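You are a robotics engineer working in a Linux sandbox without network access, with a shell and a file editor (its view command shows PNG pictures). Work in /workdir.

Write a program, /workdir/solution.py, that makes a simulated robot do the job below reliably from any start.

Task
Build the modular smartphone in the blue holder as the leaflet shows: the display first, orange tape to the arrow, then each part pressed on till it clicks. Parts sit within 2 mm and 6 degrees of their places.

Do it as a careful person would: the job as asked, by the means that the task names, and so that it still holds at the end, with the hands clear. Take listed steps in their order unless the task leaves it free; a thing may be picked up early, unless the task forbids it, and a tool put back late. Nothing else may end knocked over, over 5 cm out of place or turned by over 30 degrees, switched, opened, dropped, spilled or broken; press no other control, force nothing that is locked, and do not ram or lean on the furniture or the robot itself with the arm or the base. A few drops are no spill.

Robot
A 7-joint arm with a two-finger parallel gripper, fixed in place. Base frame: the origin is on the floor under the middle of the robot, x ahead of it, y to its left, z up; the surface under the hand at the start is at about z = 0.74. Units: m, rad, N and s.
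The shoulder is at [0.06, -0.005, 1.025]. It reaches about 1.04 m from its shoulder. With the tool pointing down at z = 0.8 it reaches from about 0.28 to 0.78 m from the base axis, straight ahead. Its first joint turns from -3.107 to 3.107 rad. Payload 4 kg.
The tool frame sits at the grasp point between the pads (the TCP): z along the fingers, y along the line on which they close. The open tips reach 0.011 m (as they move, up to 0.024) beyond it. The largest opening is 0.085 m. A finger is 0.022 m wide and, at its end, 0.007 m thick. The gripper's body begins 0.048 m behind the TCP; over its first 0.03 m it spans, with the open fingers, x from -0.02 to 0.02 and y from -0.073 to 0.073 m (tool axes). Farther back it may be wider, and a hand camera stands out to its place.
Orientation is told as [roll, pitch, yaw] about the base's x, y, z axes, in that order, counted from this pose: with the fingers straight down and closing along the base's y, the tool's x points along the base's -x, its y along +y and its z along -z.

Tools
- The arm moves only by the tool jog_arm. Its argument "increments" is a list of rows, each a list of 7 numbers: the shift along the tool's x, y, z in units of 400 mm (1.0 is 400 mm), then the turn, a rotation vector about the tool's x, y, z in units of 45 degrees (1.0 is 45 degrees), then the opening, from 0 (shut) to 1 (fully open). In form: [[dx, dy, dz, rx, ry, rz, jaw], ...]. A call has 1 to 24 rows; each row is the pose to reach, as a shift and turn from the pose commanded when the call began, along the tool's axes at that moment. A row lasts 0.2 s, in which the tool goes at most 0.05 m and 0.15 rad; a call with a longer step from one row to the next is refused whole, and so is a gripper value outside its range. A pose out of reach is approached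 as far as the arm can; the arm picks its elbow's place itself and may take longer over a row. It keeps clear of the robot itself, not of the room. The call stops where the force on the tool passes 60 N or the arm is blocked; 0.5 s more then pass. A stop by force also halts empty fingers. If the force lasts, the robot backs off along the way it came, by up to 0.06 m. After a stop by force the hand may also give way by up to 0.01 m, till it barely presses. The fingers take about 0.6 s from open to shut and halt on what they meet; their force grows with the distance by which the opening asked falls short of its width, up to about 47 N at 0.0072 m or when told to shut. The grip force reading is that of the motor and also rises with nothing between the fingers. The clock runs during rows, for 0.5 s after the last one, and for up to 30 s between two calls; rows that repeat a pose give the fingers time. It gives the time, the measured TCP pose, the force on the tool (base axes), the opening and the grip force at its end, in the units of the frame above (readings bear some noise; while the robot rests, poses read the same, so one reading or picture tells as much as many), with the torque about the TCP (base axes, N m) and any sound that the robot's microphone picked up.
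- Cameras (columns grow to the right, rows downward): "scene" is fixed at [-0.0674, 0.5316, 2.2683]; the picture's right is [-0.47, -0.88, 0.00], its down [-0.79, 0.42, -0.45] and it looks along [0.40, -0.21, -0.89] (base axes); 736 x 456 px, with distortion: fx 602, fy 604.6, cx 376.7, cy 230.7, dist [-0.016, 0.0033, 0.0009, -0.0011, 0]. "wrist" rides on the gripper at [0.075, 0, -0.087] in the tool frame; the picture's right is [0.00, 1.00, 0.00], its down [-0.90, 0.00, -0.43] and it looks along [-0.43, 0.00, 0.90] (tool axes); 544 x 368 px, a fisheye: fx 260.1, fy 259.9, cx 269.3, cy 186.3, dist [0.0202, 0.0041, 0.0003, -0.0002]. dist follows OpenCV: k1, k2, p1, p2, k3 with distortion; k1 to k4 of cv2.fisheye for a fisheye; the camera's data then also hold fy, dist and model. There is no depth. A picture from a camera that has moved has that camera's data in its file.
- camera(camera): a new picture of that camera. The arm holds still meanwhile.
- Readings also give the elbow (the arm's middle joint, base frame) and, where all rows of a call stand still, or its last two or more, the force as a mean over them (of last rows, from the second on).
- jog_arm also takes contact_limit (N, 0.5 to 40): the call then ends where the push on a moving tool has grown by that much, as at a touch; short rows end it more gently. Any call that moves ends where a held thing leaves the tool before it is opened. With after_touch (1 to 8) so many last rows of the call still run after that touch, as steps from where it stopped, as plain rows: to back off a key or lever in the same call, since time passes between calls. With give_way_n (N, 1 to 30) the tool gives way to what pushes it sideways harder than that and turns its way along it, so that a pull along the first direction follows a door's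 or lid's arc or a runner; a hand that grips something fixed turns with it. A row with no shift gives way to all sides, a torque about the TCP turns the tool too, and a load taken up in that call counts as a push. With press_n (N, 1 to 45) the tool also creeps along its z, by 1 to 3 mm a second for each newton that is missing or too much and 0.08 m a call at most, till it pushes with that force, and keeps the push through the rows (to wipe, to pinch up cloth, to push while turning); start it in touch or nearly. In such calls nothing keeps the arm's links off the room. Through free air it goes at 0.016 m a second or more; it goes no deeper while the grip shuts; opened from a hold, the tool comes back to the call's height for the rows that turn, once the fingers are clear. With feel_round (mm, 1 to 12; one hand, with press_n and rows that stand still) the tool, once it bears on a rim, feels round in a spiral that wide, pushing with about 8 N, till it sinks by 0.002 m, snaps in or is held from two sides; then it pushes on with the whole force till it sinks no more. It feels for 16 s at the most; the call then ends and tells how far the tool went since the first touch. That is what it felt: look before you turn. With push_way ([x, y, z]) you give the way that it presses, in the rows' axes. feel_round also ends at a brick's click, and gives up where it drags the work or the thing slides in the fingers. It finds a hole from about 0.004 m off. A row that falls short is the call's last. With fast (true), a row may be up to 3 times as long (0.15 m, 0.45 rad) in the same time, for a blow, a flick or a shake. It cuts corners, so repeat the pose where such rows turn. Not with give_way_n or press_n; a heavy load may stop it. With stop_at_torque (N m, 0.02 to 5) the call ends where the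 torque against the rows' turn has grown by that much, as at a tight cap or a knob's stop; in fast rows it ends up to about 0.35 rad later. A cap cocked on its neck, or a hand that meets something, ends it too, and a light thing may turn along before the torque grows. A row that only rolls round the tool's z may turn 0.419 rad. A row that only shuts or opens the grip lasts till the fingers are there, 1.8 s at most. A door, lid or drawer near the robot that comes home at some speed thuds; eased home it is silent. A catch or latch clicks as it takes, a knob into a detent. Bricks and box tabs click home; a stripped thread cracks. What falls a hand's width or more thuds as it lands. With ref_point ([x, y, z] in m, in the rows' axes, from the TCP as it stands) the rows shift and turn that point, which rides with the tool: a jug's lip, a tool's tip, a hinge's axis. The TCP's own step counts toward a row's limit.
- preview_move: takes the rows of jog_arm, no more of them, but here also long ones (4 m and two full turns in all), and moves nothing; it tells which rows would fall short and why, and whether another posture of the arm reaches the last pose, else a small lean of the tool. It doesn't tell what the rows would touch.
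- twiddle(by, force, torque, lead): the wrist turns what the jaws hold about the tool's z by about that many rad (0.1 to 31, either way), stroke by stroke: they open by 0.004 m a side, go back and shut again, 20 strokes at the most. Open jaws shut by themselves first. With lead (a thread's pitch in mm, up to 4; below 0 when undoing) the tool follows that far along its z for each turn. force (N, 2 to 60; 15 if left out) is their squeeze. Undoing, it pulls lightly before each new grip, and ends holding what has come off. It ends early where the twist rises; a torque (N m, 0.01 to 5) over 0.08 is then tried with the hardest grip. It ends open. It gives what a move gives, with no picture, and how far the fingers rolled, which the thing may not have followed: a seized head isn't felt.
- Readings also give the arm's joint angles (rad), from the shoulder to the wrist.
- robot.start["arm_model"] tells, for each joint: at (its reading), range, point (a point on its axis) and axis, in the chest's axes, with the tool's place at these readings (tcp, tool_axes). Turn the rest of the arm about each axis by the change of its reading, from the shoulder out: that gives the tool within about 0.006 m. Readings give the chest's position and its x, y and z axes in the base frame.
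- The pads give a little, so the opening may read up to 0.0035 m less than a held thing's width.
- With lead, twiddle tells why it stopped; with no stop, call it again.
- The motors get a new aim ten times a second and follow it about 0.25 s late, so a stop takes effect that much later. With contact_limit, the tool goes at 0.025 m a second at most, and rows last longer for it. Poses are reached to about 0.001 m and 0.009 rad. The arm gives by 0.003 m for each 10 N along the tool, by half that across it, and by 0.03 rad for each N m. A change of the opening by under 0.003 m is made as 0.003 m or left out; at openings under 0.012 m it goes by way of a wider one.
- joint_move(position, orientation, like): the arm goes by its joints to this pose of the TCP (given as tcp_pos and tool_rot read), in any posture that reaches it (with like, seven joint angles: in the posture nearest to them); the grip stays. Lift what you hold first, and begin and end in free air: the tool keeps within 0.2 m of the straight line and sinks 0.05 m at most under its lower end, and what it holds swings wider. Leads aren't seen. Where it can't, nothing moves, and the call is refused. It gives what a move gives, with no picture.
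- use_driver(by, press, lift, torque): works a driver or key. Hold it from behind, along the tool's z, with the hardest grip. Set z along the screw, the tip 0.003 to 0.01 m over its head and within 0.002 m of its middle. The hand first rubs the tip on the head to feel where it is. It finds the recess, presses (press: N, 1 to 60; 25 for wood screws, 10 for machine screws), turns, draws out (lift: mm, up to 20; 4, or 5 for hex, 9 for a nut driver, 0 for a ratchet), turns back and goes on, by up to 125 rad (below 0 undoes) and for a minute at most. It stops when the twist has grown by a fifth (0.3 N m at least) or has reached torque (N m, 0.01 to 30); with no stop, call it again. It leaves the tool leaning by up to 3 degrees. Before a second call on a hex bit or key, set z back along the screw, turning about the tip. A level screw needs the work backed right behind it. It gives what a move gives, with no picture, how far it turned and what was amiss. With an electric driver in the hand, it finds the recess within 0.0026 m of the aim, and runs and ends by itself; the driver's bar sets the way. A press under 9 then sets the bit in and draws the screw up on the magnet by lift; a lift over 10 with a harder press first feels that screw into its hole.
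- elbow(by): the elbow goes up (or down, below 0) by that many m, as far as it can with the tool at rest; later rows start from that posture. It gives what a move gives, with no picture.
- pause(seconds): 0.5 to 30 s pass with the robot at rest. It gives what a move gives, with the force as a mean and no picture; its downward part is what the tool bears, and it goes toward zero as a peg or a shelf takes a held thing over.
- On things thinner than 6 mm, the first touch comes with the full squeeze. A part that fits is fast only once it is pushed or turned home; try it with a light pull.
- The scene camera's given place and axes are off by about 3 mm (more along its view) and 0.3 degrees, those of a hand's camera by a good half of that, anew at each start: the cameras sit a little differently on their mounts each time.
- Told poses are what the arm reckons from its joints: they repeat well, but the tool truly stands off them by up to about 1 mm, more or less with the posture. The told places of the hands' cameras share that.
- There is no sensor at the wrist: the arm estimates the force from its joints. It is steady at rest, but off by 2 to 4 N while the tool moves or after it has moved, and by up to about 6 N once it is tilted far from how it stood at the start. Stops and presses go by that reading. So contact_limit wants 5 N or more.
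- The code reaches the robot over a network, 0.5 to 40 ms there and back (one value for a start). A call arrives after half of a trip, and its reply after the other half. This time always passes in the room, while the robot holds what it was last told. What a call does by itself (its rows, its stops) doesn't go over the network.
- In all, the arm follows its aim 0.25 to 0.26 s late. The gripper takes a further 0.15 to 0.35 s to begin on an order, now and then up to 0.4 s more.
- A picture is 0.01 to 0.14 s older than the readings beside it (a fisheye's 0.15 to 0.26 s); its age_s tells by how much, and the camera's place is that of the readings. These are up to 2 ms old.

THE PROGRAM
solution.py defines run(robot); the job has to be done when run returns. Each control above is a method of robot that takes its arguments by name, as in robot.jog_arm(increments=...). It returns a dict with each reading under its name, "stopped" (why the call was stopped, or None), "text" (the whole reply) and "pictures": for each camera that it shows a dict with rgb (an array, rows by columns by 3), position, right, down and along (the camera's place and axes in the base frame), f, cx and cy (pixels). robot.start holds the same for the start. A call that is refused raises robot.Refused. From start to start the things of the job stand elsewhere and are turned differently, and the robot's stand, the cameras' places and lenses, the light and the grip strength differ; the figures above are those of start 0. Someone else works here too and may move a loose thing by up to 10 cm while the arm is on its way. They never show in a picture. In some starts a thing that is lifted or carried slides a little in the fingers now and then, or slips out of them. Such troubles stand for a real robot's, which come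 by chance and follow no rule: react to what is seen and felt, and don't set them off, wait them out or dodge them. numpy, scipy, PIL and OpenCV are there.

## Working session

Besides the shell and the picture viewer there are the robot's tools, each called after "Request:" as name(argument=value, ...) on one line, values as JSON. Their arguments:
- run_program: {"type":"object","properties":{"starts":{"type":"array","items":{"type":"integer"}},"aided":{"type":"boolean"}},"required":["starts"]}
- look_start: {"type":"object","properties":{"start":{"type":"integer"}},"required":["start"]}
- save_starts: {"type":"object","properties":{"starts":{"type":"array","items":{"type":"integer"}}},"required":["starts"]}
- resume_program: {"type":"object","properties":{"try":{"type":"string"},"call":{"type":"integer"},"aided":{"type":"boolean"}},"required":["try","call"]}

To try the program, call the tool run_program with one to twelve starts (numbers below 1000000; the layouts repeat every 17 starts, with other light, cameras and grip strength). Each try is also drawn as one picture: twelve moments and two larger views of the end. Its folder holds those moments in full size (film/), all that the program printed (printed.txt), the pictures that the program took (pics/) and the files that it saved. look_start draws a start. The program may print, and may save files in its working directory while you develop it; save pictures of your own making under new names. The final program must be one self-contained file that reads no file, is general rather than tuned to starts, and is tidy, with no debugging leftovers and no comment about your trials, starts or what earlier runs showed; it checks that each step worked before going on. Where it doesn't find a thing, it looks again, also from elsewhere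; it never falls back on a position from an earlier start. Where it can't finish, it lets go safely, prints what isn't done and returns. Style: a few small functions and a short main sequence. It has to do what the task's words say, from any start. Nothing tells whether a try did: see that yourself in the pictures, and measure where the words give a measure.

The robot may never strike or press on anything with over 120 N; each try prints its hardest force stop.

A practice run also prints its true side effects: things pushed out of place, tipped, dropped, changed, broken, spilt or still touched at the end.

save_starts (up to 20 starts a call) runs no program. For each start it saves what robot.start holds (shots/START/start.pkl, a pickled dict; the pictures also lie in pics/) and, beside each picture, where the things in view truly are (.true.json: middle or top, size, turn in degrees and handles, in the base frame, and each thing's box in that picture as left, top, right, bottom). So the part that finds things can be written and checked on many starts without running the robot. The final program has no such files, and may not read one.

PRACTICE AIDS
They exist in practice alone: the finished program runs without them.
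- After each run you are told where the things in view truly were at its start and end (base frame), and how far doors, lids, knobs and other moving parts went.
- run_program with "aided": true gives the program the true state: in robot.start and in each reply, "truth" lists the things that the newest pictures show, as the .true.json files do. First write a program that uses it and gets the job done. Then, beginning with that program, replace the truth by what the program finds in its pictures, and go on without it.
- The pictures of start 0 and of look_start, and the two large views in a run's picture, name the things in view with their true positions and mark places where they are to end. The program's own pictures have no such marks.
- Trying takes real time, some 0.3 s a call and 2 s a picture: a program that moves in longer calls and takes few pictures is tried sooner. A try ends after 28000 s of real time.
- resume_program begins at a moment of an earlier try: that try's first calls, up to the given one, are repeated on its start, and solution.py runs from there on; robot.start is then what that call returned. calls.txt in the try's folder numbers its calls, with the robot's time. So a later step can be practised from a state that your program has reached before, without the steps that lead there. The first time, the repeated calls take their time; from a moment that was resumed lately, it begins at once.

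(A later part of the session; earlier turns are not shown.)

View /workdir/view/a.png

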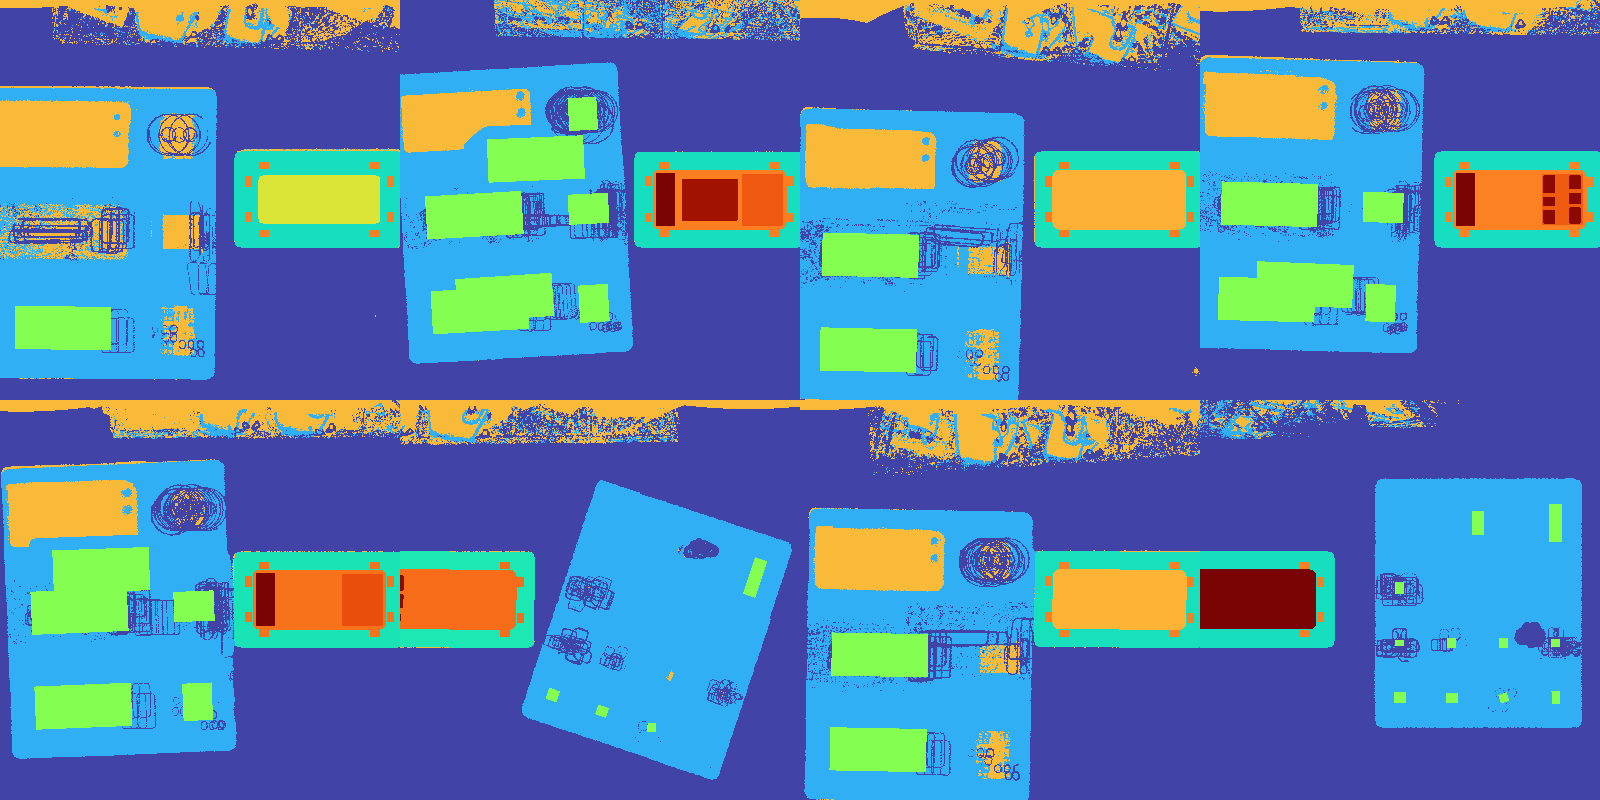

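```bash
cd /workdir && wc -l src/*.py && cat mk.sh && cat src/a_geometry.py src/b_pictures.py
```

```text
  113 src/a_geometry.py
  141 src/b_pictures.py
  237 src/c_shapes.py
   44 src/d_parts.py
  156 src/e_hand.py
   84 src/f_holder.py
   73 src/f_relief.py
  212 src/g_bench.py
  114 src/h_grips.py
  165 src/i_task.py
 1339 total
#!/bin/bash
cd /workdir
if [ "$1" = final ]; then cat src/[a-z]_*.py > solution.py; else cat src/[a-z]_*.py dev/wrap.py $1 > solution.py; fi
python3 -c "import ast;ast.parse(open('solution.py').read())"; wc -l solution.py
import numpy as np
import cv2
from collections import namedtuple
from itertools import islice, product
from scipy.optimize import least_squares
from scipy.spatial import cKDTree
from scipy.spatial.distance import cdist
from scipy.spatial.transform import Rotation as Rot

# ---------------------------------------------------------------- geometry

MM = 0.001
OPEN = 0.085
TABLE, MAT, STAND = 0.740, 0.745, 0.752
UP = np.array([0.0, 0.0, 1.0])
STILL = np.zeros(3)
TOOL_DOWN = np.diag([-1.0, 1.0, -1.0])
SHOULDER = np.array([0.06, -0.005, 1.025])
WRIST_BEHIND_TCP, EASY_REACH, FULL_REACH = 0.3095, 0.702, 0.726
CAMERA_AT = np.array([0.0751, 0.0, -0.0874])
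CAMERA_AXES = np.array([[0, 1, 0], [-0.90283, 0, -0.43], [-0.43, 0, 0.90283]]).T


class Pose(namedtuple('Pose', 'centre axes')):
    """Where a thing is: its middle, and its own axes as columns."""

    def place(self, points):
        return self.centre + points @ self.axes.T

    def moved(self, shift, turn=STILL):
        return Pose(self.centre + shift, Rot.from_rotvec(turn).as_matrix() @ self.axes)

    def carrying(self, inner):
        """The pose of a thing whose pose within this one is given."""
        return Pose(self.place(inner.centre), self.axes @ inner.axes)

    def within(self, outer):
        return Pose((self.centre - outer.centre) @ outer.axes, outer.axes.T @ self.axes)

    def turn_to(self, other):
        return Rot.from_matrix(other.axes @ self.axes.T).as_rotvec()

    @property
    def yaw(self):
        return heading(self.axes[:, 0])

    @property
    def tilt(self):
        return np.arccos(np.clip(self.axes[2, 2], -1, 1))


def about(axis, angle):
    return Rot.from_euler(axis, angle).as_matrix()


def tool_axes(angles):
    return Rot.from_euler('xyz', angles).as_matrix() @ TOOL_DOWN


def tool_angles(tool):
    """Roll, pitch and yaw, the yaw counted so that the wrist gets there without winding up."""
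    roll, pitch, yaw = Rot.from_matrix(tool.axes @ TOOL_DOWN).as_euler('xyz')
    away = heading(tool.centre - SHOULDER)
    return np.array([roll, pitch, away + (yaw - away) % (2 * np.pi)])


def wrap(angle, period=2 * np.pi):
    return (angle + period / 2) % period - period / 2


def heading(vector):
    return np.arctan2(vector[1], vector[0])


def at_height(p, z):
    return np.array([p[0], p[1], z])


def apart(p, q):
    """Horizontal distance."""
    return np.linalg.norm((p - q)[..., :2], axis=-1)


def grid(*ranges):
    return np.stack(np.meshgrid(*ranges), -1).reshape(-1, len(ranges))


def tip_reach(opening):
    """How far the fingertips stand out beyond the TCP at this opening."""
    return np.sqrt(0.0575 ** 2 - (opening / 2 - 0.0055) ** 2) - 0.033


def hand_hull(opening):
    """The corners of the fingertips, the knuckles and the wrist with its camera, in the tool's axes."""
    tips, knuckles = opening / 2 + 0.007, opening / 3 + 0.045
    return np.vstack([grid([-0.011, 0.011], [-tips, tips], [tip_reach(opening)]),
                      grid([-0.02, 0.02], [-knuckles, knuckles], [-0.05]),
                      grid([-0.045, 0.095], [-0.035, 0.035], [-0.085])])


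def box(size):
    return grid(*[[-0.5, 0.5]] * 3) * size


def strain(tool):
    """0 for a pose within easy reach, up to 1 with the arm nearly stretched, 9 or more out of reach."""
    wound = abs(tool_angles(tool)[2] - heading(tool.centre - SHOULDER) - np.pi)
    wrist = tool.place(-WRIST_BEHIND_TCP * UP)
    cramped = apart(wrist, SHOULDER) < (0.23 if wrist[2] > SHOULDER[2] else 0.3)
    stretch = max(0, (np.linalg.norm(wrist - SHOULDER) - EASY_REACH) / (FULL_REACH - EASY_REACH))
    return stretch + 9 * (wound > 2.5 or cramped or stretch > 1)


# ---------------------------------------------------------------- pictures

# Each colour's RGB in plain light and under glare, when the mat is (144, 160, 143).
COLOURS = {
    'mat': ((144, 160, 143), (172, 190, 171)), 'table': ((175, 160, 127), (200, 184, 150)),
    'black': ((45, 44, 43), (90, 88, 85)), 'slate': ((70, 70, 73), (120, 122, 125)),
    'grey': ((190, 189, 186), (245, 243, 238)),
    'orange': ((215, 118, 55), (245, 172, 118)), 'copper': ((200, 118, 55), (235, 212, 140)),
    'gold': ((215, 180, 90), (235, 228, 185)), 'red': ((178, 68, 62), (205, 115, 108)),
    'blue': ((62, 98, 160), (110, 170, 220)), 'purple': ((105, 72, 140), (140, 112, 172)),
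    'green': ((50, 95, 62), (108, 138, 116)), 'teal': ((45, 138, 132), (100, 190, 186)),
}
COLOUR_NAMES = [*COLOURS, 'dark', 'light', 'glass', 'ground']
GROUND = COLOUR_NAMES.index('ground')
MAT_HUE, TABLE_HUE = np.array([-0.105, -0.115]), np.array([0.09, -0.23])


def colour_table():
    """For each colour name, how well each RGB value (at 6 bits a channel) agrees with it."""
    def lab(rgb):
        return cv2.cvtColor(np.float32(np.clip(rgb, 0, 255) / 255)[None], cv2.COLOR_RGB2Lab)[0] * [0.4, 1, 1]

    values = np.indices((64, 64, 64)).reshape(3, -1).T * 4 + 2
    gaps = []
    for plain, glaring in np.array(list(COLOURS.values())):
        looks = [np.linspace(0.5 * plain, plain, 8)] + [np.linspace(plain, glaring, 12) * k for k in (0.9, 1, 1.12)]
        gaps.append(cdist(lab(values), lab(np.vstack(looks)), 'sqeuclidean').min(1))
    table = np.exp((np.min(gaps, 0) - gaps) / 25 - np.array(gaps) / 1500)
    brightness = values @ [0.3, 0.6, 0.1]
    darkness = np.clip((135 - brightness) / 40, 0, 1)
    return np.float32([*table, darkness, np.clip((brightness - 80) / 40, 0, 1), table[2:5].max(0), table[:2].max(0)])


AGREEMENT = colour_table()


def hues(rgb):
    logs = np.log(cv2.blur(np.float32(rgb), (5, 5)) + 1)
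    return logs[..., [0, 2]] - logs[..., [1]]


def white_balance(rgb):
    """The channel gains that give both the mats and the table their known hues."""
    seen, casts = cKDTree(hues(rgb)[::3, ::3].reshape(-1, 2)), grid(*[np.arange(-0.35, 0.35, 0.01)] * 2)
    counts = [seen.query_ball_point(hue + casts, 0.025, return_length=True) + 1 for hue in (MAT_HUE, TABLE_HUE)]
    return np.exp(-np.insert(casts[np.prod(counts, 0).argmax()], 1, 0))


class Picture:
    """A picture of the hand camera, with the poses of camera and tool."""

    def __init__(self, data, mount, gains, opening):
        self.data = data
        self.told = Rot.from_matrix(np.array([data['right'], data['down'], data['along']]).T).as_matrix()
        axes = self.told @ CAMERA_AXES.T
        self.tool = Pose(data['position'] - axes @ CAMERA_AT, axes)
        self.set_mount(mount)
        rgb = data['rgb'] * gains
        rgb[data['rgb'].min(2) > 235] = 255
        ground = np.linalg.norm(hues(rgb)[:, :, None] - [MAT_HUE, TABLE_HUE], axis=-1).min(-1) < 0.04
        self.rgb = np.float32(rgb * 160 / np.median(rgb[ground, 1] if ground.any() else 160))
        levels = np.clip(cv2.resize(self.rgb, None, fx=2, fy=2), 0, 255).astype(np.int32) // 4
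        self.codes = levels @ np.int32([4096, 64, 1])
        self.clear = self.clear_view(opening)
        self.holder = np.zeros_like(self.clear)

    def set_mount(self, mount):
        self.eye = self.data['position'] + self.told @ mount[:3]
        self.axes = self.told @ Rot.from_rotvec(mount[3:]).as_matrix()

    def project(self, points):
        d, k = self.data, self.data['dist'].tolist()
        x, y, z = np.moveaxis((points - self.eye.astype(points.dtype)) @ self.axes.astype(points.dtype), -1, 0)
        r = np.hypot(x, y) + 1e-12
        t = np.arctan2(r, z)
        t2 = t * t
        s = t * (1 + t2 * (k[0] + t2 * (k[1] + t2 * (k[2] + t2 * k[3])))) / r
        return np.stack([d['cx'] + d['f'] * x * s, d['cy'] + d['fy'] * y * s], -1)

    def clear_view(self, opening):
        """Mask, at twice the picture's size, of what neither the gripper nor the lens rim hides."""
        mask = np.zeros(self.codes.shape, np.uint8)
        cv2.circle(mask, (int(2 * self.data['cx']), int(2 * self.data['cy'])), int(2.06 * self.data['f']), 1, -1)
        inner, tip = opening / 2 - 0.5 * MM, tip_reach(opening) + MM
        boxes = [grid([-0.03, 0.03], [-0.07, 0.07], [-0.06, -0.045])]
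        for side in (-1, 1):
            finger = grid([-0.012, 0.012], [side * inner, side * (inner + 0.009)], [-0.02, tip])
            knuckle = grid([-0.02, 0.02], [side * inner, side * (inner + 0.035)], [-0.05, tip - 0.035])
            boxes += [finger, knuckle]
        mask[[0, -1]] = mask[:, [0, -1]] = 0
        return mask.astype(bool) & ~np.any([self.cover(self.tool.place(corners)) for corners in boxes], 0)

    def cover(self, corners):
        """Mask of what a convex thing with these corners covers."""
        hull = cv2.convexHull(np.int32(2 * self.project(corners)))
        return cv2.fillConvexPoly(np.zeros(self.codes.shape, np.uint8), hull, 1).astype(bool)

    def cells(self, points):
        pixels = (2 * self.project(points) + 1).astype(np.int32)
        return pixels[..., 1].clip(0, len(self.codes) - 1), pixels[..., 0].clip(0, self.codes.shape[1] - 1)

    def shows(self, points, colours):
        """How well the picture agrees with these colours at these points, and which points are in clear view.
        The holder and all on it count as ground."""
        cells = self.cells(points)
        return np.maximum(AGREEMENT[colours, self.codes[cells]], (colours == GROUND) & self.holder[cells]), self.clear[cells]

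    def brightness(self, points):
        return self.codes[self.cells(points)] // 64 % 64 * 4 + 2

    def bare_table(self, points):
        rows, columns = self.cells(points)
        return (np.linalg.norm(hues(self.rgb)[rows // 2, columns // 2] - TABLE_HUE, axis=-1) < 0.07) & self.clear[rows, columns]

    def clutter(self, points):
        """How uneven the picture is at these points: 0 on bare ground, 1 on edges."""
        slopes = [np.linalg.norm(self.edge_probe(points, step) - self.edge_probe(points, -step), axis=-1) for step in np.eye(2) * 2]
        return np.where(self.clear[self.cells(points)], np.clip(np.hypot(*slopes) / 30 - 0.3, 0, 1), 0.2).mean()

    def edge_probe(self, points, step):
        return cv2.remap(self.rgb, np.float32(self.project(points) + step)[None], None, cv2.INTER_LINEAR)[0]

    def edges(self, points, tangents, reach):
        """The strongest near edge within reach (pixels) of each point: its pixel, its normal, and whether there is one."""
        pixels = self.project(points)
        along = self.project(points + tangents * 1e-4) - pixels
        along /= np.linalg.norm(along, axis=1, keepdims=True) + 1e-12
        across = along[:, ::-1] * [1, -1]
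        steps = np.arange(-reach - 1, reach + 1.01, 0.25)
        lines = pixels[:, None] + steps[:, None] * across[:, None]
        profile = np.mean([cv2.remap(self.rgb, np.float32(lines + side * along[:, None]), None, cv2.INTER_CUBIC)
                           for side in (-0.7, 0, 0.7)], 0)
        slope = np.linalg.norm(profile[:, 6:] - profile[:, :-6], axis=2)
        peaks = (slope[:, 1:-1] >= slope[:, :-2]) & (slope[:, 1:-1] >= slope[:, 2:])
        best = (slope[:, 1:-1] * peaks * np.exp(-(steps[4:-4] / reach) ** 2)).argmax(1) + 1
        before, peak, after = (slope[np.arange(len(best)), best + k] for k in (-1, 0, 1))
        shift = steps[best + 3] + 0.25 * np.clip(0.5 * (before - after) / np.minimum(before - 2 * peak + after, -1e-6), -1, 1)
        found = (peak >= np.maximum(before, after)) & (peak > 10) & self.clear[self.cells(points)]
        return pixels + across * shift[:, None], across, found
```

```bash
cd /workdir && cat src/c_shapes.py src/d_parts.py
```

```text
# ---------------------------------------------------------------- shapes, and finding them in pictures

Layer = namedtuple('Layer', 'colour length width radius u v bottom top', defaults=(0, 0, None, None))
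UPRIGHT = [np.eye(3)]
LYING = np.array([2 * MM, 2 * MM, 2 * MM, 0, 0, 0.1])
LEANING = np.array([2 * MM, 2 * MM, 2 * MM, 0.15, 0.15, 0.1])


def disc(colour, across, u=0, v=0, **heights):
    return Layer(colour, across, across, across / 2, u, v, **heights)


def outside(layer, points):
    """Signed distance from a layer's outline."""
    excess = np.abs(points[:, :2] - [layer.u, layer.v]) - [layer.length / 2, layer.width / 2] + layer.radius
    return np.linalg.norm(np.maximum(excess, 0), axis=1) + np.minimum(excess.max(1), 0) - layer.radius


def outline(layer, count):
    """Points evenly spread round a layer, with their outward normals."""
    angles = (np.arange(201) + 0.5) * np.pi / 100
    circle = np.c_[np.cos(angles), np.sin(angles)]
    core = np.array([layer.length, layer.width]) / 2 - layer.radius
    dense = np.sign(circle) * core + layer.radius * circle
    way = np.r_[0, np.cumsum(np.linalg.norm(np.diff(dense, axis=0), axis=1))]
    points = np.array([np.interp((np.arange(count) + 0.5) / count * way[-1], way, c) for c in dense.T]).T
    normals = points - points.clip(-core, core)
    normals /= np.linalg.norm(normals, axis=1, keepdims=True)
    return np.c_[points + [layer.u, layer.v], np.zeros(count)], np.c_[normals, np.zeros(count)]


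class Shape:
    """A body and the layers on its top (in mm), as sample points round its middle (in m).

    A sample is a row: a point, the normal of a face that must be in view, the normal of one that must not,
    then a tangent (edges) or the number of its layer (spots).
    """

    def __init__(self, height, body, *layers):
        self.size = np.array([body.length, body.width, height]) * MM
        self.round = body.radius * 2 == body.length
        self.middle = UP * height / 2
        self.pitch = np.clip(self.size[:2].min() / 6, 2 * MM, 6 * MM)
        body = body._replace(bottom=body.bottom or 0, top=body.top or height)
        self.layers = [body] + [layer._replace(top=layer.top or body.top) for layer in layers]
        self.colours = np.array([COLOUR_NAMES.index(layer.colour) for layer in self.layers])
        self.edges = np.vstack([self.rim(layer) for layer in self.layers] + [self.corners(body)])
        self.spots, self.shares = self.faces()
        self.around = self.surround(body)

    def rows(self, points, *columns):
        return np.hstack([(points - self.middle) * MM] + [np.broadcast_to(c, (len(points), np.shape(c)[-1])) for c in columns])

    def rim(self, layer):
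        """The edges round a layer's top and, if it is thick, round its underside."""
        points, normals = outline(layer, int(np.clip((layer.length + layer.width) * 0.8, 12, 72)))
        tangents, top = np.cross(UP, normals), points + UP * layer.top
        rows = [self.rows(top, UP, -UP, tangents)]
        if layer.bottom is not None:
            bottom = points + UP * layer.bottom
            rows += [self.rows(top, normals, UP, tangents),
                     self.rows(bottom, normals, -UP, tangents), self.rows(bottom, -UP, UP, tangents)]
        return np.vstack(rows)

    def corners(self, body):
        """The upright edges of a box, or those of a cylinder's silhouette."""
        step = np.pi / (16 if self.round else 4)
        angles, heights = grid(np.arange(step, 2 * np.pi, 2 * step), np.linspace(body.bottom, body.top, 7)[1::2]).T
        before, own, after = (about('z', angles + turn)[:, :, 0] for turn in (-step, 0, step))
        core = np.array([body.length / 2 - body.radius, body.width / 2 - body.radius, 0])
        points = np.sign(own) * core + own * body.radius + np.outer(heights, UP)
        return np.vstack([self.rows(points, before, after if self.round else -before, UP), self.rows(points, after, before, UP)])

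    def surround(self, body):
        """Points just outside the body's silhouette."""
        points, normals = outline(body, 32)
        rows = []
        for height, face in ((body.top, UP), (body.bottom, -UP)):
            beyond = points + UP * height + 1.8 * (normals + face)
            rows += [self.rows(beyond, face, normals, [0]), self.rows(beyond, normals, face, [0])]
        return np.vstack(rows)

    def faces(self):
        """Spots on the layers, the underside and the sides, and the share of the top that each layer takes."""
        body = self.layers[0]
        points = grid(np.linspace(-0.5, 0.5, 61) * body.length, np.linspace(-0.5, 0.5, 47) * body.width, [0])
        points = np.random.default_rng(0).permutation(points)
        gaps = np.array([outside(layer, points) for layer in self.layers])
        rows, shares = [], []
        for number, layer in enumerate(self.layers):
            margin = np.minimum(-gaps[number], gaps[number + 1:].min(0, initial=99))
            shares.append(np.mean(margin > 0))
            own = points[margin > min(margin.max() * 0.5, 1.5)][:12 if number else 30]
            rows.append(self.rows(own + UP * layer.top, UP, -UP, [number]))
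        sides, normals = outline(body, 40)
        rows += [self.rows(points[gaps[0] < -1.5][:30] + UP * body.bottom, -UP, UP, [0]),
                 self.rows(sides + UP * (body.bottom + body.top) / 2, normals, -normals, [0])]
        return np.vstack(rows), np.array(shares)

    @property
    def rests(self):
        """The ways in which it can lie on level ground: upright, upside down and, unless it is large, on a side."""
        sides = [about('x', np.pi / 2), about('y', np.pi / 2), about('x', -np.pi / 2), about('y', -np.pi / 2)]
        return [np.eye(3), about('x', np.pi)] + sides[:1 if self.round else 4 * (self.size[:2].min() < 0.02)]

    @property
    def leans(self):
        """The ways in which it can lean against something, half-way between two rests if it is small."""
        angles = [0.8, 2.35] if self.size[:2].min() < 0.02 else [0.2, np.pi - 0.2]
        return [about('x', angle) @ turn for angle in angles for turn in about('z', np.arange(1 if self.round else 4) * np.pi / 2)]

    def half_height(self, axes):
        return np.abs(axes[2]) @ self.size / 2


def in_view(samples, eyes):
    """Which samples count from these eye points (in the shape's own axes)."""
    def facing(normals):
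        return eyes @ normals.T > (samples[:, :3] * normals).sum(1)

    return facing(samples[:, 3:6]) & ~facing(samples[:, 6:9])


def likeness(shape, pictures, centres, axes):
    """From 0 to 1 for each pose (all with the same side up): its layers show their colours, with bare ground around."""
    spots = shape.spots[shape.spots[:, 3:6] @ axes[0, 2] > 0.6]
    layers = spots[:, 9].astype(int)
    numbers = np.unique(layers)
    scores = 0
    for picture in pictures:
        def shown(samples, colours):
            agree, clear = picture.shows(np.float32(samples[:, :3] @ axes.transpose(0, 2, 1) + centres[:, None]), colours)
            return agree * clear + 0.4 * ~clear

        agree = shown(spots, shape.colours[layers])
        agree = np.array([agree[:, layers == number].mean(1) for number in numbers])
        body, ground = shown(shape.around, np.array([shape.colours[0], GROUND])[:, None, None])
        due = in_view(shape.around, np.einsum('ni,nij->nj', picture.eye - centres, axes))
        around = ((0.5 * (1 - body) + 0.5 * ground) * due).sum(1) / due.sum(1)
        scores += np.average(agree, 0, shape.shares[numbers]) * (0.35 + 0.65 * agree.mean(0)) * around
    return scores / len(pictures)


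def search(shape, pictures, places, rests, freedom=LYING):
    """The likeliest poses of a shape that rests in one of these ways at one of these places, with their marks, best first."""
    pitch = shape.pitch
    seeds = []
    for rest in rests:
        centres = places + UP * shape.half_height(rest)
        probes = centres[:, None] + grid([-1, 0, 1], [-1, 0, 1], [0]) * pitch
        colours = np.unique(shape.colours[shape.colours < len(COLOURS)])[:, None, None]
        shown = [(agree.max(0) * clear).mean(1) for agree, clear in (picture.shows(probes, colours) for picture in pictures)]
        centres = centres[np.mean(shown, 0) > 0.3]
        yaws = [0] if shape.round and abs(rest[2, 2]) > 0.9 else np.arange(0, 2 * np.pi, 2 * pitch / shape.size.max())
        for turn in about('z', yaws) @ rest if len(centres) else []:
            scores = likeness(shape, pictures, centres, np.broadcast_to(turn, (len(centres), 3, 3)))
            seeds += [(scores[k], Pose(centres[k], turn)) for k in np.argsort(-scores)[:20 + 100 // len(yaws)] if scores[k] > 0.1]
    kept = []
    for _, pose in sorted(seeds, key=lambda seed: -seed[0]):
        rivals = [other for other in kept if apart(other.centre, pose.centre) < 3.5 * pitch]
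        if len(kept) < 6 + 4 * len(rests) and len(rivals) < 2 + 2 * len(rests) \
                and all(np.trace(other.axes.T @ pose.axes) < 2 for other in rivals):
            kept.append(pose)
    return ranked(shape, [climb(shape, pictures, pose) for pose in kept], pictures, freedom)


def ranked(shape, poses, pictures, freedom):
    """Fit and grade each of these poses; gives marks and poses, best first."""
    poses = [fit(shape, pose, pictures, freedom) for pose in poses]
    return sorted(((grade(shape, pose, pictures), pose) for pose in poses), key=lambda found: -found[0])


def polish(shape, pose, pictures, freedom):
    """Fit again from poses close by, and from its quarter turns, while that betters the mark; gives mark and pose."""
    mark = 0
    sizes = np.r_[[1.3 * MM] * 3, [3 * MM / shape.size.max()] * 3]
    for _ in range(4):
        steps = [k * step for step in np.diag(sizes)[freedom > 0] for k in (1, -1, 3, -3)[:2 if mark > 0.6 or not mark else 4]]
        poses = [Pose(pose.centre, pose.axes @ turn) for turn in about('z', np.arange(4) * np.pi / 2)]
        poses += [pose.moved(step[:3], step[3:]) for step in steps]
        before, (mark, pose) = mark, ranked(shape, poses, pictures, freedom)[0]
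        if mark < before + 0.01:
            break
    return mark, pose


def climb(shape, pictures, pose):
    """Shift a pose, also along the first picture's line of sight, and turn it on the level till it is likeliest."""
    ray = (pose.centre - pictures[0].eye) / (pose.centre - pictures[0].eye)[2]
    scan = grid([0], [0], sorted(np.arange(-14, 24, 2) * MM, key=abs), [0])
    nudges = grid([0, -1, 1], [0, -1, 1], [0], [0, -1, 1]) * shape.pitch
    for steps in [nudges * 0.5, scan, nudges * 0.4, nudges * 0.25, scan, nudges * 0.2, nudges * 0.1, nudges * 0.05]:
        centres = pose.centre + steps[:, :3] * [1, 1, 0] + steps[:, 2:3] * ray
        axes = about('z', steps[:, 3] * 2 / shape.size.max()) @ pose.axes
        above = centres[:, 2] - shape.half_height(pose.axes) > TABLE - 3 * MM
        best = (likeness(shape, pictures, centres, axes) * above - np.abs(steps[:, 2])).argmax()
        pose = Pose(centres[best], axes[best])
    return pose


def grade(shape, pose, pictures):
    """How well a pose explains the pictures' colours and edges, from 0 to 1."""
    due = sum(in_view(shape.edges, (picture.eye - pose.centre) @ pose.axes).sum() for picture in pictures)
    on_edge = np.exp(-edge_misfit(shape, pose, pictures, 1.5)(pose) ** 2).sum() / due
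    return likeness(shape, pictures, pose.centre[None], pose.axes[None])[0] ** 0.7 * on_edge


def edge_misfit(shape, pose, pictures, reach):
    """Find the shape's edges near a pose; gives a function that tells how far they are from any pose's (pixels)."""
    matches = []
    for picture in pictures:
        edges = shape.edges[in_view(shape.edges, (picture.eye - pose.centre) @ pose.axes)]
        pixels, across, found = picture.edges(pose.place(edges[:, :3]), edges[:, 9:] @ pose.axes.T, reach)
        matches.append((picture, edges[found, :3], pixels[found], across[found]))
    return lambda other: np.concatenate([((picture.project(other.place(points)) - pixels) * across).sum(1)
                                         for picture, points, pixels, across in matches])


def fit(shape, pose, pictures, freedom):
    """Fit a pose to the edges in the pictures; freedom is how far it may shift and turn, along and about x, y, z."""
    start, change = pose, np.zeros(6)

    def changed(x):
        return start.moved(*(x * freedom).reshape(2, 3))

    for reach in (3, 2, 1.5, 1.5):
        misfit = edge_misfit(shape, changed(change), pictures, reach)
        errors = misfit(changed(change))
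        slopes = np.array([misfit(changed(change + step)) - errors for step in np.eye(6) * 0.01]).T / 0.01
        step = np.zeros(6)
        for _ in range(6):
            weighted = slopes.T / (1 + ((errors + slopes @ step) / 0.4) ** 2)
            step = -np.linalg.solve(weighted @ slopes + 0.1 * np.eye(6), weighted @ errors + 0.1 * change)
        change += step
    return changed(change)


# ---------------------------------------------------------------- the holder and the parts, as the leaflet shows them

HOLDER = Shape(16, Layer('blue', 170, 96, 6.4, top=8), Layer('black', 122, 48, 4.3, bottom=8, top=16),
               *(disc('grey', 6.25, u, v, top=9.1) for u, v in grid([-78, 78], [-41, 41])))
STOPS = [Layer('grey', length, width, 0, u * along, v * across, top=21)
         for length, width, u, v in [(10, 7, 55.5, 33.7), (7, 10, 70.7, 18)] for along, across in grid([-1, 1], [-1, 1])]
ARROW = grid([74.5, 76, 77.5], [-1.5, 0, 1.5], [0]) * MM
TAPE = Layer('orange', 14, 30, 0.3, 50)
SOCKETS = [Layer(colour, 4, 6, 0.3, u, v)
           for colour, u, v in [('purple', 12.8, 17), ('gold', 12.8, 1), ('red', 12.8, -16), ('copper', -12.8, -2)]]
RING = Shape(4, disc('black', 13.6), disc('light', 11.4), disc('glass', 8.2))

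# seat: the place of the part's underside, in mm from the middle of the pad's top, u towards the arrow.
# across: the part's axis along which the jaws close. tips: the fingertips' height over its underside (mm).
# thin: it is gripped lightly and pressed home only after it has been let go.
Part = namedtuple('Part', 'name shape seat across tips turnable thin clicks', defaults=[True, False, True])
PARTS = [
    Part('display', Shape(2.7, Layer('black', 134, 60, 7), Layer('slate', 120, 50, 2), TAPE), (0, 0, 0), 1, -2,
         turnable=False, thin=True, clicks=False),
    Part('core frame', Shape(4.6, Layer('grey', 134, 60, 7, top=2.3), TAPE, Layer('copper', 59, 9, 0.3, -10)), (0, 0, 2.7), 1, -2,
         turnable=False, thin=True),
    Part('vibration motor', Shape(6, disc('grey', 12), disc('red', 7.6)), (-54, -18, 5), 0, 1.5),
    Part('charging port', Shape(6, Layer('blue', 16, 14, 0.8), Layer('grey', 6.4, 8.4, 0.3, -4.8)), (-54, -2, 5), 0, 1.5, turnable=False),
    Part('speaker', Shape(6, Layer('black', 16, 16, 1.2)), (-54, 16, 5), 0, 1.5),
    Part('module bracket', Shape(5, Layer('grey', 18, 53.5, 0.5, bottom=3.5, top=4.8)), (-54, 0, 8), 0, -0.7),
    Part('logic board', Shape(3, Layer('green', 41, 52, 0.8, top=1.6), *SOCKETS), (42.7, 0, 5), 1, -2, turnable=False, thin=True),
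    Part('SIM holder', Shape(5, Layer('grey', 12, 14, 0.8), Layer('gold', 8, 10, 0.3)), (29.9, -17, 7), 0, 0.5),
    Part('radio shield', Shape(5, Layer('copper', 12, 9, 0.8)), (29.9, -2, 7), 0, 0.5),
    Part('processor shield', Shape(5, Layer('grey', 12, 18, 0.8)), (29.9, 15, 7), 0, 0.5),
    Part('earpiece', Shape(5, Layer('red', 12, 16, 0.8), Layer('grey', 7, 12.5, 2)), (55.5, -16, 7), 0, 0.5),
    Part('zoom camera', Shape(5, Layer('gold', 12, 11, 0.8), disc('dark', 8.2)), (55.5, 1, 7), 0, 0.5),
    Part('wide camera', Shape(5, Layer('purple', 12, 14, 0.8), disc('dark', 9.4)), (55.5, 17, 7), 0, 0.5),
    Part('battery', Shape(6, Layer('grey', 56, 42, 1), Layer('gold', 4, 41, 0.3, 26)), (-10, 0, 5), 1, 1.5, turnable=False),
    Part('charging coil', Shape(5, Layer('black', 40, 45.6, 0.5, bottom=3.5), disc('copper', 36.4), disc('dark', 15)), (-12, 0, 8), 1, 0),
    Part('back shell', Shape(10, Layer('teal', 134, 60, 7), disc('dark', 8.5, 55.5, 17), disc('dark', 8.5, 55.5, 1)), (0, 0, 5), 1, 3,
         turnable=False),
    Part('camera bezel', Shape(4, Layer('grey', 17, 33, 3, top=3), disc('dark', 9, 0, 8), disc('dark', 9, 0, -8)), (55.5, 9, 15), 0, -2,
         thin=True),
    Part('first lens ring', RING, (55.5, 17, 18), 0, -0.3),
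    Part('second lens ring', RING, (55.5, 1, 18), 0, -0.3),
]
BEZEL = PARTS[-3]
```

```bash
cd /workdir && cat src/e_hand.py src/f_holder.py src/f_relief.py
```

```text
# ---------------------------------------------------------------- the hand

STROKES, STROKE_TURN, ROCKING = 7, 0.21, 0.055


class Unfinished(Exception):
    """The job cannot be carried on."""


class Hand:
    """Moves the tool by base-frame poses, takes pictures, and keeps the latest readings."""

    def __init__(self, robot):
        self.robot, self.reply = robot, robot.start
        self.opening, self.snaps, self.pops = OPEN, 0, 0
        self.mount, self.gains, self.offsets = np.zeros(6), None, []

    @property
    def pose(self):
        offset = np.mean(self.offsets, 0) if self.offsets else 0
        return Pose(np.array(self.reply['tcp_pos']) + offset, tool_axes(self.reply['tool_rot']))

    @property
    def push(self):
        return self.reply['wrist_force'][2]

    @property
    def clicks(self):
        """How many parts have been heard to snap in and stay in."""
        return self.snaps - self.pops

    def holds(self, width):
        return self.reply['grasp_force'] > 4 and -4 * MM < self.reply['gripper_width'] - width < 1.5 * MM

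    def note(self, reply):
        """Keep a reply's readings and count the parts heard to snap in and to pop out; False if its move was stopped."""
        self.reply = {**self.reply, **reply}
        self.snaps += str(reply.get('heard')).count('snap')
        self.pops += str(reply.get('heard')).count('pop')
        return not reply['stopped']

    def look(self):
        self.note(self.robot.pause(seconds=0.5))
        self.note(self.robot.camera(camera='wrist'))
        data = self.reply['pictures']['wrist']
        if self.gains is None:
            self.gains = white_balance(data['rgb'])
        picture = Picture(data, self.mount, self.gains, self.reply['gripper_width'])
        self.offsets.append(picture.tool.centre - self.reply['tcp_pos'])
        return picture

    def jog(self, steps, **options):
        """Run (shift, turn) steps, given in base axes from the present pose; False if they were stopped."""
        axes = self.pose.axes
        rows = [[*(shift @ axes / 0.4), *(turn @ axes / (np.pi / 4)), self.opening / OPEN] for shift, turn in steps]
        return self.note(self.robot.jog_arm(increments=np.array(rows).tolist(), **options))

    def set_opening(self, opening):
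        self.opening = float(np.clip(opening, 0, OPEN))
        self.jog([(STILL, STILL)] * 3)

    def go(self, goal, step=0.04, **options):
        """Move in a straight line, by so much a row; False if the move was stopped."""
        for _ in range(8):
            now = self.pose
            shift, start, swing = goal.centre - now.centre, tool_angles(now), tool_angles(goal) - tool_angles(now)
            count = int(max(np.linalg.norm(shift) / step, np.abs(swing).sum() / 0.14)) + 1
            shares = np.minimum(np.arange(1, min(count + 1, 24) + 1) / count, 1)
            steps = [(shift * s, now.turn_to(Pose(None, tool_axes(start + swing * s)))) for s in shares]
            if not self.jog(steps, **options):
                return False
            if count <= 24 and np.linalg.norm(goal.centre - self.pose.centre) < 4 * MM and np.abs(self.pose.turn_to(goal)).max() < 0.03:
                return True
        return False

    def unwind(self):
        """Bring the arm into its usual posture, high over the bench."""
        self.rise(0.88)
        self.note(self.robot.joint_move(position=[0.52, 0.12, 1.06], orientation=[0, 0.2, np.pi], like=[0.2, 0.3, 0, 1.2, 0, 1.3, 0]))

    def travel(self, goal, step=0.04):
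        """Move through free air. The tool is levelled for a wide turn, lest the wrist flip, and a stuck arm is unwound."""
        for attempt in range(3):
            (_, pitch, yaw), (_, last_pitch, last_yaw) = tool_angles(self.pose), tool_angles(goal)
            stages = [goal]
            if abs(last_yaw - yaw) > 0.35 and max(abs(pitch), abs(last_pitch)) > 0.4:
                middle = at_height((self.pose.centre + goal.centre) / 2, max(self.pose.centre[2], goal.centre[2]))
                middle -= at_height(middle - SHOULDER, 0) * max(0, 1 - 0.66 / apart(middle, SHOULDER))
                stages[:0] = [Pose(middle, tool_axes([0, 0, turn])) for turn in (yaw, last_yaw)]
            if all(self.go(stage, step) for stage in stages):
                return True
            if 'left the tool' in str(self.reply['stopped']) and self.reply['grasp_force'] < 4:
                break
            if attempt == 1 or not self.reply['stopped']:
                self.unwind()
        return False

    def settle(self, goal):
        """Take up the joints' slack till the tool stands at the goal, or bears on something."""
        rest = self.push
        for _ in range(7):
            shift, turn = (goal.centre - self.pose.centre).clip(-0.02, 0.02), self.pose.turn_to(goal).clip(-0.1, 0.1)
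            if np.abs(shift).max() < 0.4 * MM and np.abs(turn).max() < 0.007 or self.push > rest + 7:
                break
            self.jog([(0.8 * shift, 0.6 * turn * (np.abs(turn) > 0.004))])

    def rise(self, height):
        """Go straight up till the TCP is at least this high."""
        now = self.pose
        return now.centre[2] > height - 2 * MM or self.go(Pose(at_height(now.centre, height), now.axes), step=0.012)

    def bear_down(self, goal, force, deepest=1.5 * MM):
        """Go down on a goal's line and push straight, against the arm's give, till a click, this force or this depth
        under the goal. Gives the step that takes the push off again."""
        arms = [goal.centre - SHOULDER, goal.centre - self.reply['elbow']]
        bends = [np.cross(arm, UP) / 1300 for arm in arms]
        give = sum(np.cross(bend, arm) for bend, arm in zip(bends, arms)) + 0.0003 * UP
        rest, snaps, aim, load = self.push, self.snaps, self.pose.centre[2], 0
        for _ in range(60):
            height, push = self.pose.centre[2], self.push - rest
            if push > force or height < goal.centre[2] - deepest or self.snaps > snaps:
                break
            stride = give[2] * np.clip((force - push) / 3, 2.5, 6)
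            aim -= stride
            more = (max(0, (height - aim - stride / 2) / give[2]) if push > 2.5 else 0) - load
            shift = -give * more if load + more else 0.5 * (goal.centre - self.pose.centre)
            load += more
            if not self.jog([(at_height(shift, -stride), -sum(bends) * more)] * 2):
                return STILL, STILL
        if self.snaps > snaps:
            self.jog([(STILL, STILL)] * 3)
        return at_height(give * load, max(self.pose.centre[2] - aim, 0)), sum(bends) * load

    def ease_off(self, shift, turn):
        if not self.reply['stopped']:
            self.jog([(shift * share, turn * share) for share in (0.3, 0.6, 0.85, 1, 1)])

    def press(self, goal, force, deepest=1.5 * MM):
        """Bear down and ease off; gives the height over the goal at which the push ended."""
        back = self.bear_down(goal, force, deepest)
        height = self.pose.centre[2] - goal.centre[2]
        self.ease_off(*back)
        return height

    def work_in(self, goal, force):
        """Bear down on a tight round part, and twist it one way and back while rocking the fingertips on it, till it clicks."""
        snaps, back = self.snaps, self.bear_down(goal, force)
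        for stroke, turn in enumerate(np.repeat([1, -1], STROKES) * STROKE_TURN):
            if self.snaps > snaps or self.reply['stopped']:
                break
            leans = about('z', stroke + np.arange(12) * np.pi / 4)[:, :, 0] * ROCKING * np.r_[0.6, np.ones(9), 0, 0][:, None]
            turns = np.outer(np.minimum(np.arange(1, 13) / 10, 1), UP * turn)
            self.jog([(STILL, swing) for swing in (Rot.from_rotvec(leans) * Rot.from_rotvec(turns)).as_rotvec()])
        self.ease_off(*back)


# ---------------------------------------------------------------- finding the holder

TRAVEL = 0.812
CALIBRATION_VIEWS = [(180, 0, (0, 0.11, 0.1)), (180, 0, (0, -0.11, 0.1)), (90, 0.1, (-0.08, 0, 0.1)), (90, 0, (0, 0, 0.08)),
                     (180, 0.5, (0, 0, 0.07)), (270, 0.45, (0, 0, 0.07)), (270, 0, (-0.1, 0, 0.1)), (270, 0, (0, 0, 0.08)),
                     (180, 0, (0, 0, 0.07))]


def viewpoint(p, yaw, pitch):
    """A tool pose at p, pitched otherwise and drawn in as far as the reach demands."""
    for extra, pull in grid([*np.arange(0, 0.55, 0.05), -0.1, -0.2, -0.3], np.arange(0, 0.3, 0.01)):
        tool = Pose(p - pull * at_height(p - SHOULDER, 0), tool_axes([0, pitch + extra, yaw]))
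        if not strain(tool):
            return tool
    return Pose(p, tool_axes([0, 0, yaw]))


def area(centre, reach, pitch):
    span = np.arange(-reach, reach + 1e-9, pitch)
    places = grid(span, span, [0]) + centre
    return places[apart(places, centre) < reach]


def find_holder(hand):
    """Look for the blue holder from above, and from other places till it is seen."""
    hand.unwind()
    for x, y in [(0.55, 0.0), (0.55, 0.3), (0.45, -0.25), (0.4, 0.15), (0.4, 0.45)]:
        hand.go(viewpoint(np.array([x, y, 1.05]), np.pi, 0.35))
        picture = hand.look()
        found = search(HOLDER, [picture], area(at_height(picture.eye, TABLE), 0.4, HOLDER.pitch), UPRIGHT)
        if found and found[0][0] > 0.4:
            return found[0][1]
    raise Unfinished('the blue holder was not found')


def calibrate(hand, holder):
    """View the holder from all round and touch its pad; fits the camera's mount and gives the pose of the pad's top."""
    pictures = []
    for yaw, pitch, offset in CALIBRATION_VIEWS:
        hand.go(viewpoint(holder.centre + offset, np.radians(yaw), pitch))
        pictures.append(hand.look())
    holder = fit_mount(hand, holder, pictures, None)
    hand.set_opening(0)
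    touch = Pose(holder.centre + UP * (8 * MM + tip_reach(0)), tool_axes([0, 0, np.pi]))
    hand.go(touch.moved(UP * 6 * MM), step=0.012)
    hand.settle(touch.moved(UP * 5 * MM))
    error = hand.press(touch, 7, deepest=5 * MM)
    hand.rise(TRAVEL)
    if abs(error) > 4.5 * MM:
        raise Unfinished("the holder's pad was not felt where it was seen")
    holder = fit_mount(hand, holder, pictures, holder.centre[2] + error)
    return towards_arrow(holder, pictures).moved(UP * 8 * MM)


def fit_mount(hand, holder, pictures, height):
    """Fit the holder's pose and the camera's mount together; height is that of the holder's middle, if known."""
    def misfits(x):
        for picture in pictures:
            picture.set_mount(x[4:])
        known = 0 if height is None else (holder.centre[2] + x[2] - height) / (0.02 * MM)
        return np.r_[misfit(holder.moved(x[:3], UP * x[3])), known, x[4:] / scale[4:] * 0.3]

    scale = np.array([MM, MM, MM, 0.005] + [MM] * 3 + [0.005] * 3)
    for reach in (9, 6, 4, 3, 2, 1.5, 1.5):
        misfit = edge_misfit(HOLDER, holder, pictures, reach)
        start = np.r_[0, 0, 0 if height is None else height - holder.centre[2], 0, hand.mount]
        x = least_squares(misfits, start, x_scale=scale, loss='cauchy', f_scale=reach / 4).x
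        misfits(x)
        holder, hand.mount = holder.moved(x[:3], UP * x[3]), x[4:]
    if grade(HOLDER, holder, pictures) < 0.25:
        raise Unfinished('the blue holder could not be measured')
    return holder


def towards_arrow(holder, pictures):
    """The holder's pose, with its long axis pointing to the end that bears the orange arrow."""
    ends = [holder, holder.moved(STILL, UP * np.pi)]
    orange = [np.mean([np.prod(picture.shows(end.place(ARROW), COLOUR_NAMES.index('orange')), 0) for picture in pictures])
              for end in ends]
    if abs(orange[0] - orange[1]) < 0.15:
        raise Unfinished("the holder's arrow was not seen")
    return ends[np.argmax(orange)]


# ---------------------------------------------------------------- the relief of the bench

# From the holder's middle: the station's extent, and the foot of the leaflet, which leans back by so much.
STATION_X, STATION_Y, LEAFLET_X, LEAFLET_LEAN = (-0.25, 0.35), (-0.45, 0.34), 0.125, 0.45
LOOSE_TOP = 0.758
STAND_SHARE = 0.72
SLOPES = np.vstack([STILL] + [about('z', np.arange(16) * np.pi / 8)[:, :, 0] * slope for slope in (0.05, 0.1, 0.17, 0.26, 0.38, 0.55, 0.8)])


class Relief:
    """Heights on a raster: of the things whose shapes and places are known, and of loose ones wherever no ground was seen."""

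    def __init__(self, pad):
        ranges = np.arange(*STATION_X, MM), np.arange(*STATION_Y, MM)
        self.places = np.float32(at_height(pad.centre, 0) + grid(*ranges, [0]))
        self.counts = np.array([len(steps) for steps in ranges])
        self.solid, self.loose = np.float32(np.full((2, len(self.places)), [[TABLE], [LOOSE_TOP]]))
        for layer in HOLDER.layers[:2] + STOPS:
            self.add(layer, pad.moved(-UP * HOLDER.size[2]))

    def cells(self, points):
        steps = np.int32((points[..., :2] - self.places[0, :2]) / MM + 0.5).clip(0, self.counts - 1)
        return steps[..., 1] * self.counts[0] + steps[..., 0]

    def known(self, points):
        return self.solid[self.cells(points)]

    def height(self, points):
        return np.maximum(self.solid, self.loose)[self.cells(points)]

    def under(self, layer, pose):
        near = np.flatnonzero(apart(self.places, pose.centre) < 0.1)
        return near[outside(layer, (self.places[near] - pose.centre) @ pose.axes / MM) < 0]

    def add(self, layer, base):
        """Enter a layer of a thing whose underside has this pose."""
        cells = self.under(layer, base)
        self.solid[cells], self.loose[cells] = np.maximum(self.solid[cells], base.centre[2] + layer.top * MM), TABLE

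    def take_from_stand(self, shape, pose):
        body = shape.layers[0]
        cells = self.under(body._replace(length=body.length + 8, width=body.width + 8), pose)
        self.loose[cells] = np.minimum(self.loose[cells], MAT)
        stand = body._replace(length=body.length * STAND_SHARE, width=body.width * STAND_SHARE, radius=0, top=0)
        self.add(stand, Pose(at_height(pose.centre, STAND), pose.axes))

    def carve(self, picture):
        """Lower the relief to the mat or the table where a picture shows them."""
        for level, colour in ((MAT, 'mat'), (TABLE, 'table')):
            cells = np.flatnonzero((apart(self.places, picture.eye) < 0.2) & (self.loose > level + MM))
            agree, clear = picture.shows(self.places[cells] + np.float32(UP * level), COLOUR_NAMES.index(colour))
            self.loose[cells[clear & (agree > 0.8)]] = level

    def resting(self, shape, places, yaws):
        """The centres and axes with which a shape, let fall upright at these places and turns, comes to lie lowest."""
        spans = [np.linspace(-0.47, 0.47, int(length / (5 * MM)) + 3) * length for length in shape.size[:2]]
        centres, axes = [], []
        for turn in about('z', yaws):
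            prints = np.float32(grid(*spans, [0]) @ turn.T)
            ground = self.height(places[:, None] + prints)
            heights = np.array([(ground - prints @ np.float32(slope)).max(1) for slope in SLOPES])
            slopes = SLOPES[heights.argmin(0)]
            lean = Rot.from_rotvec(np.cross(slopes, UP) * (1 - (slopes ** 2).sum(1, keepdims=True) / 4)).as_matrix()
            centres.append(np.c_[places[:, :2], heights.min(0) + shape.size[2] / 2])
            axes.append(lean @ turn)
        return np.vstack(centres), np.vstack(axes)

    def solidity(self, shape, pose):
        """1 for a pose whose upper side stands out over the known things, less for one that would lie inside them."""
        spots = pose.place(shape.spots[shape.spots[:, 3:6] @ pose.axes[2] > 0.55, :3])
        return np.clip(0.6 + np.percentile(spots[:, 2] - self.known(spots), 15) / (3 * MM), 0.4, 1)
```

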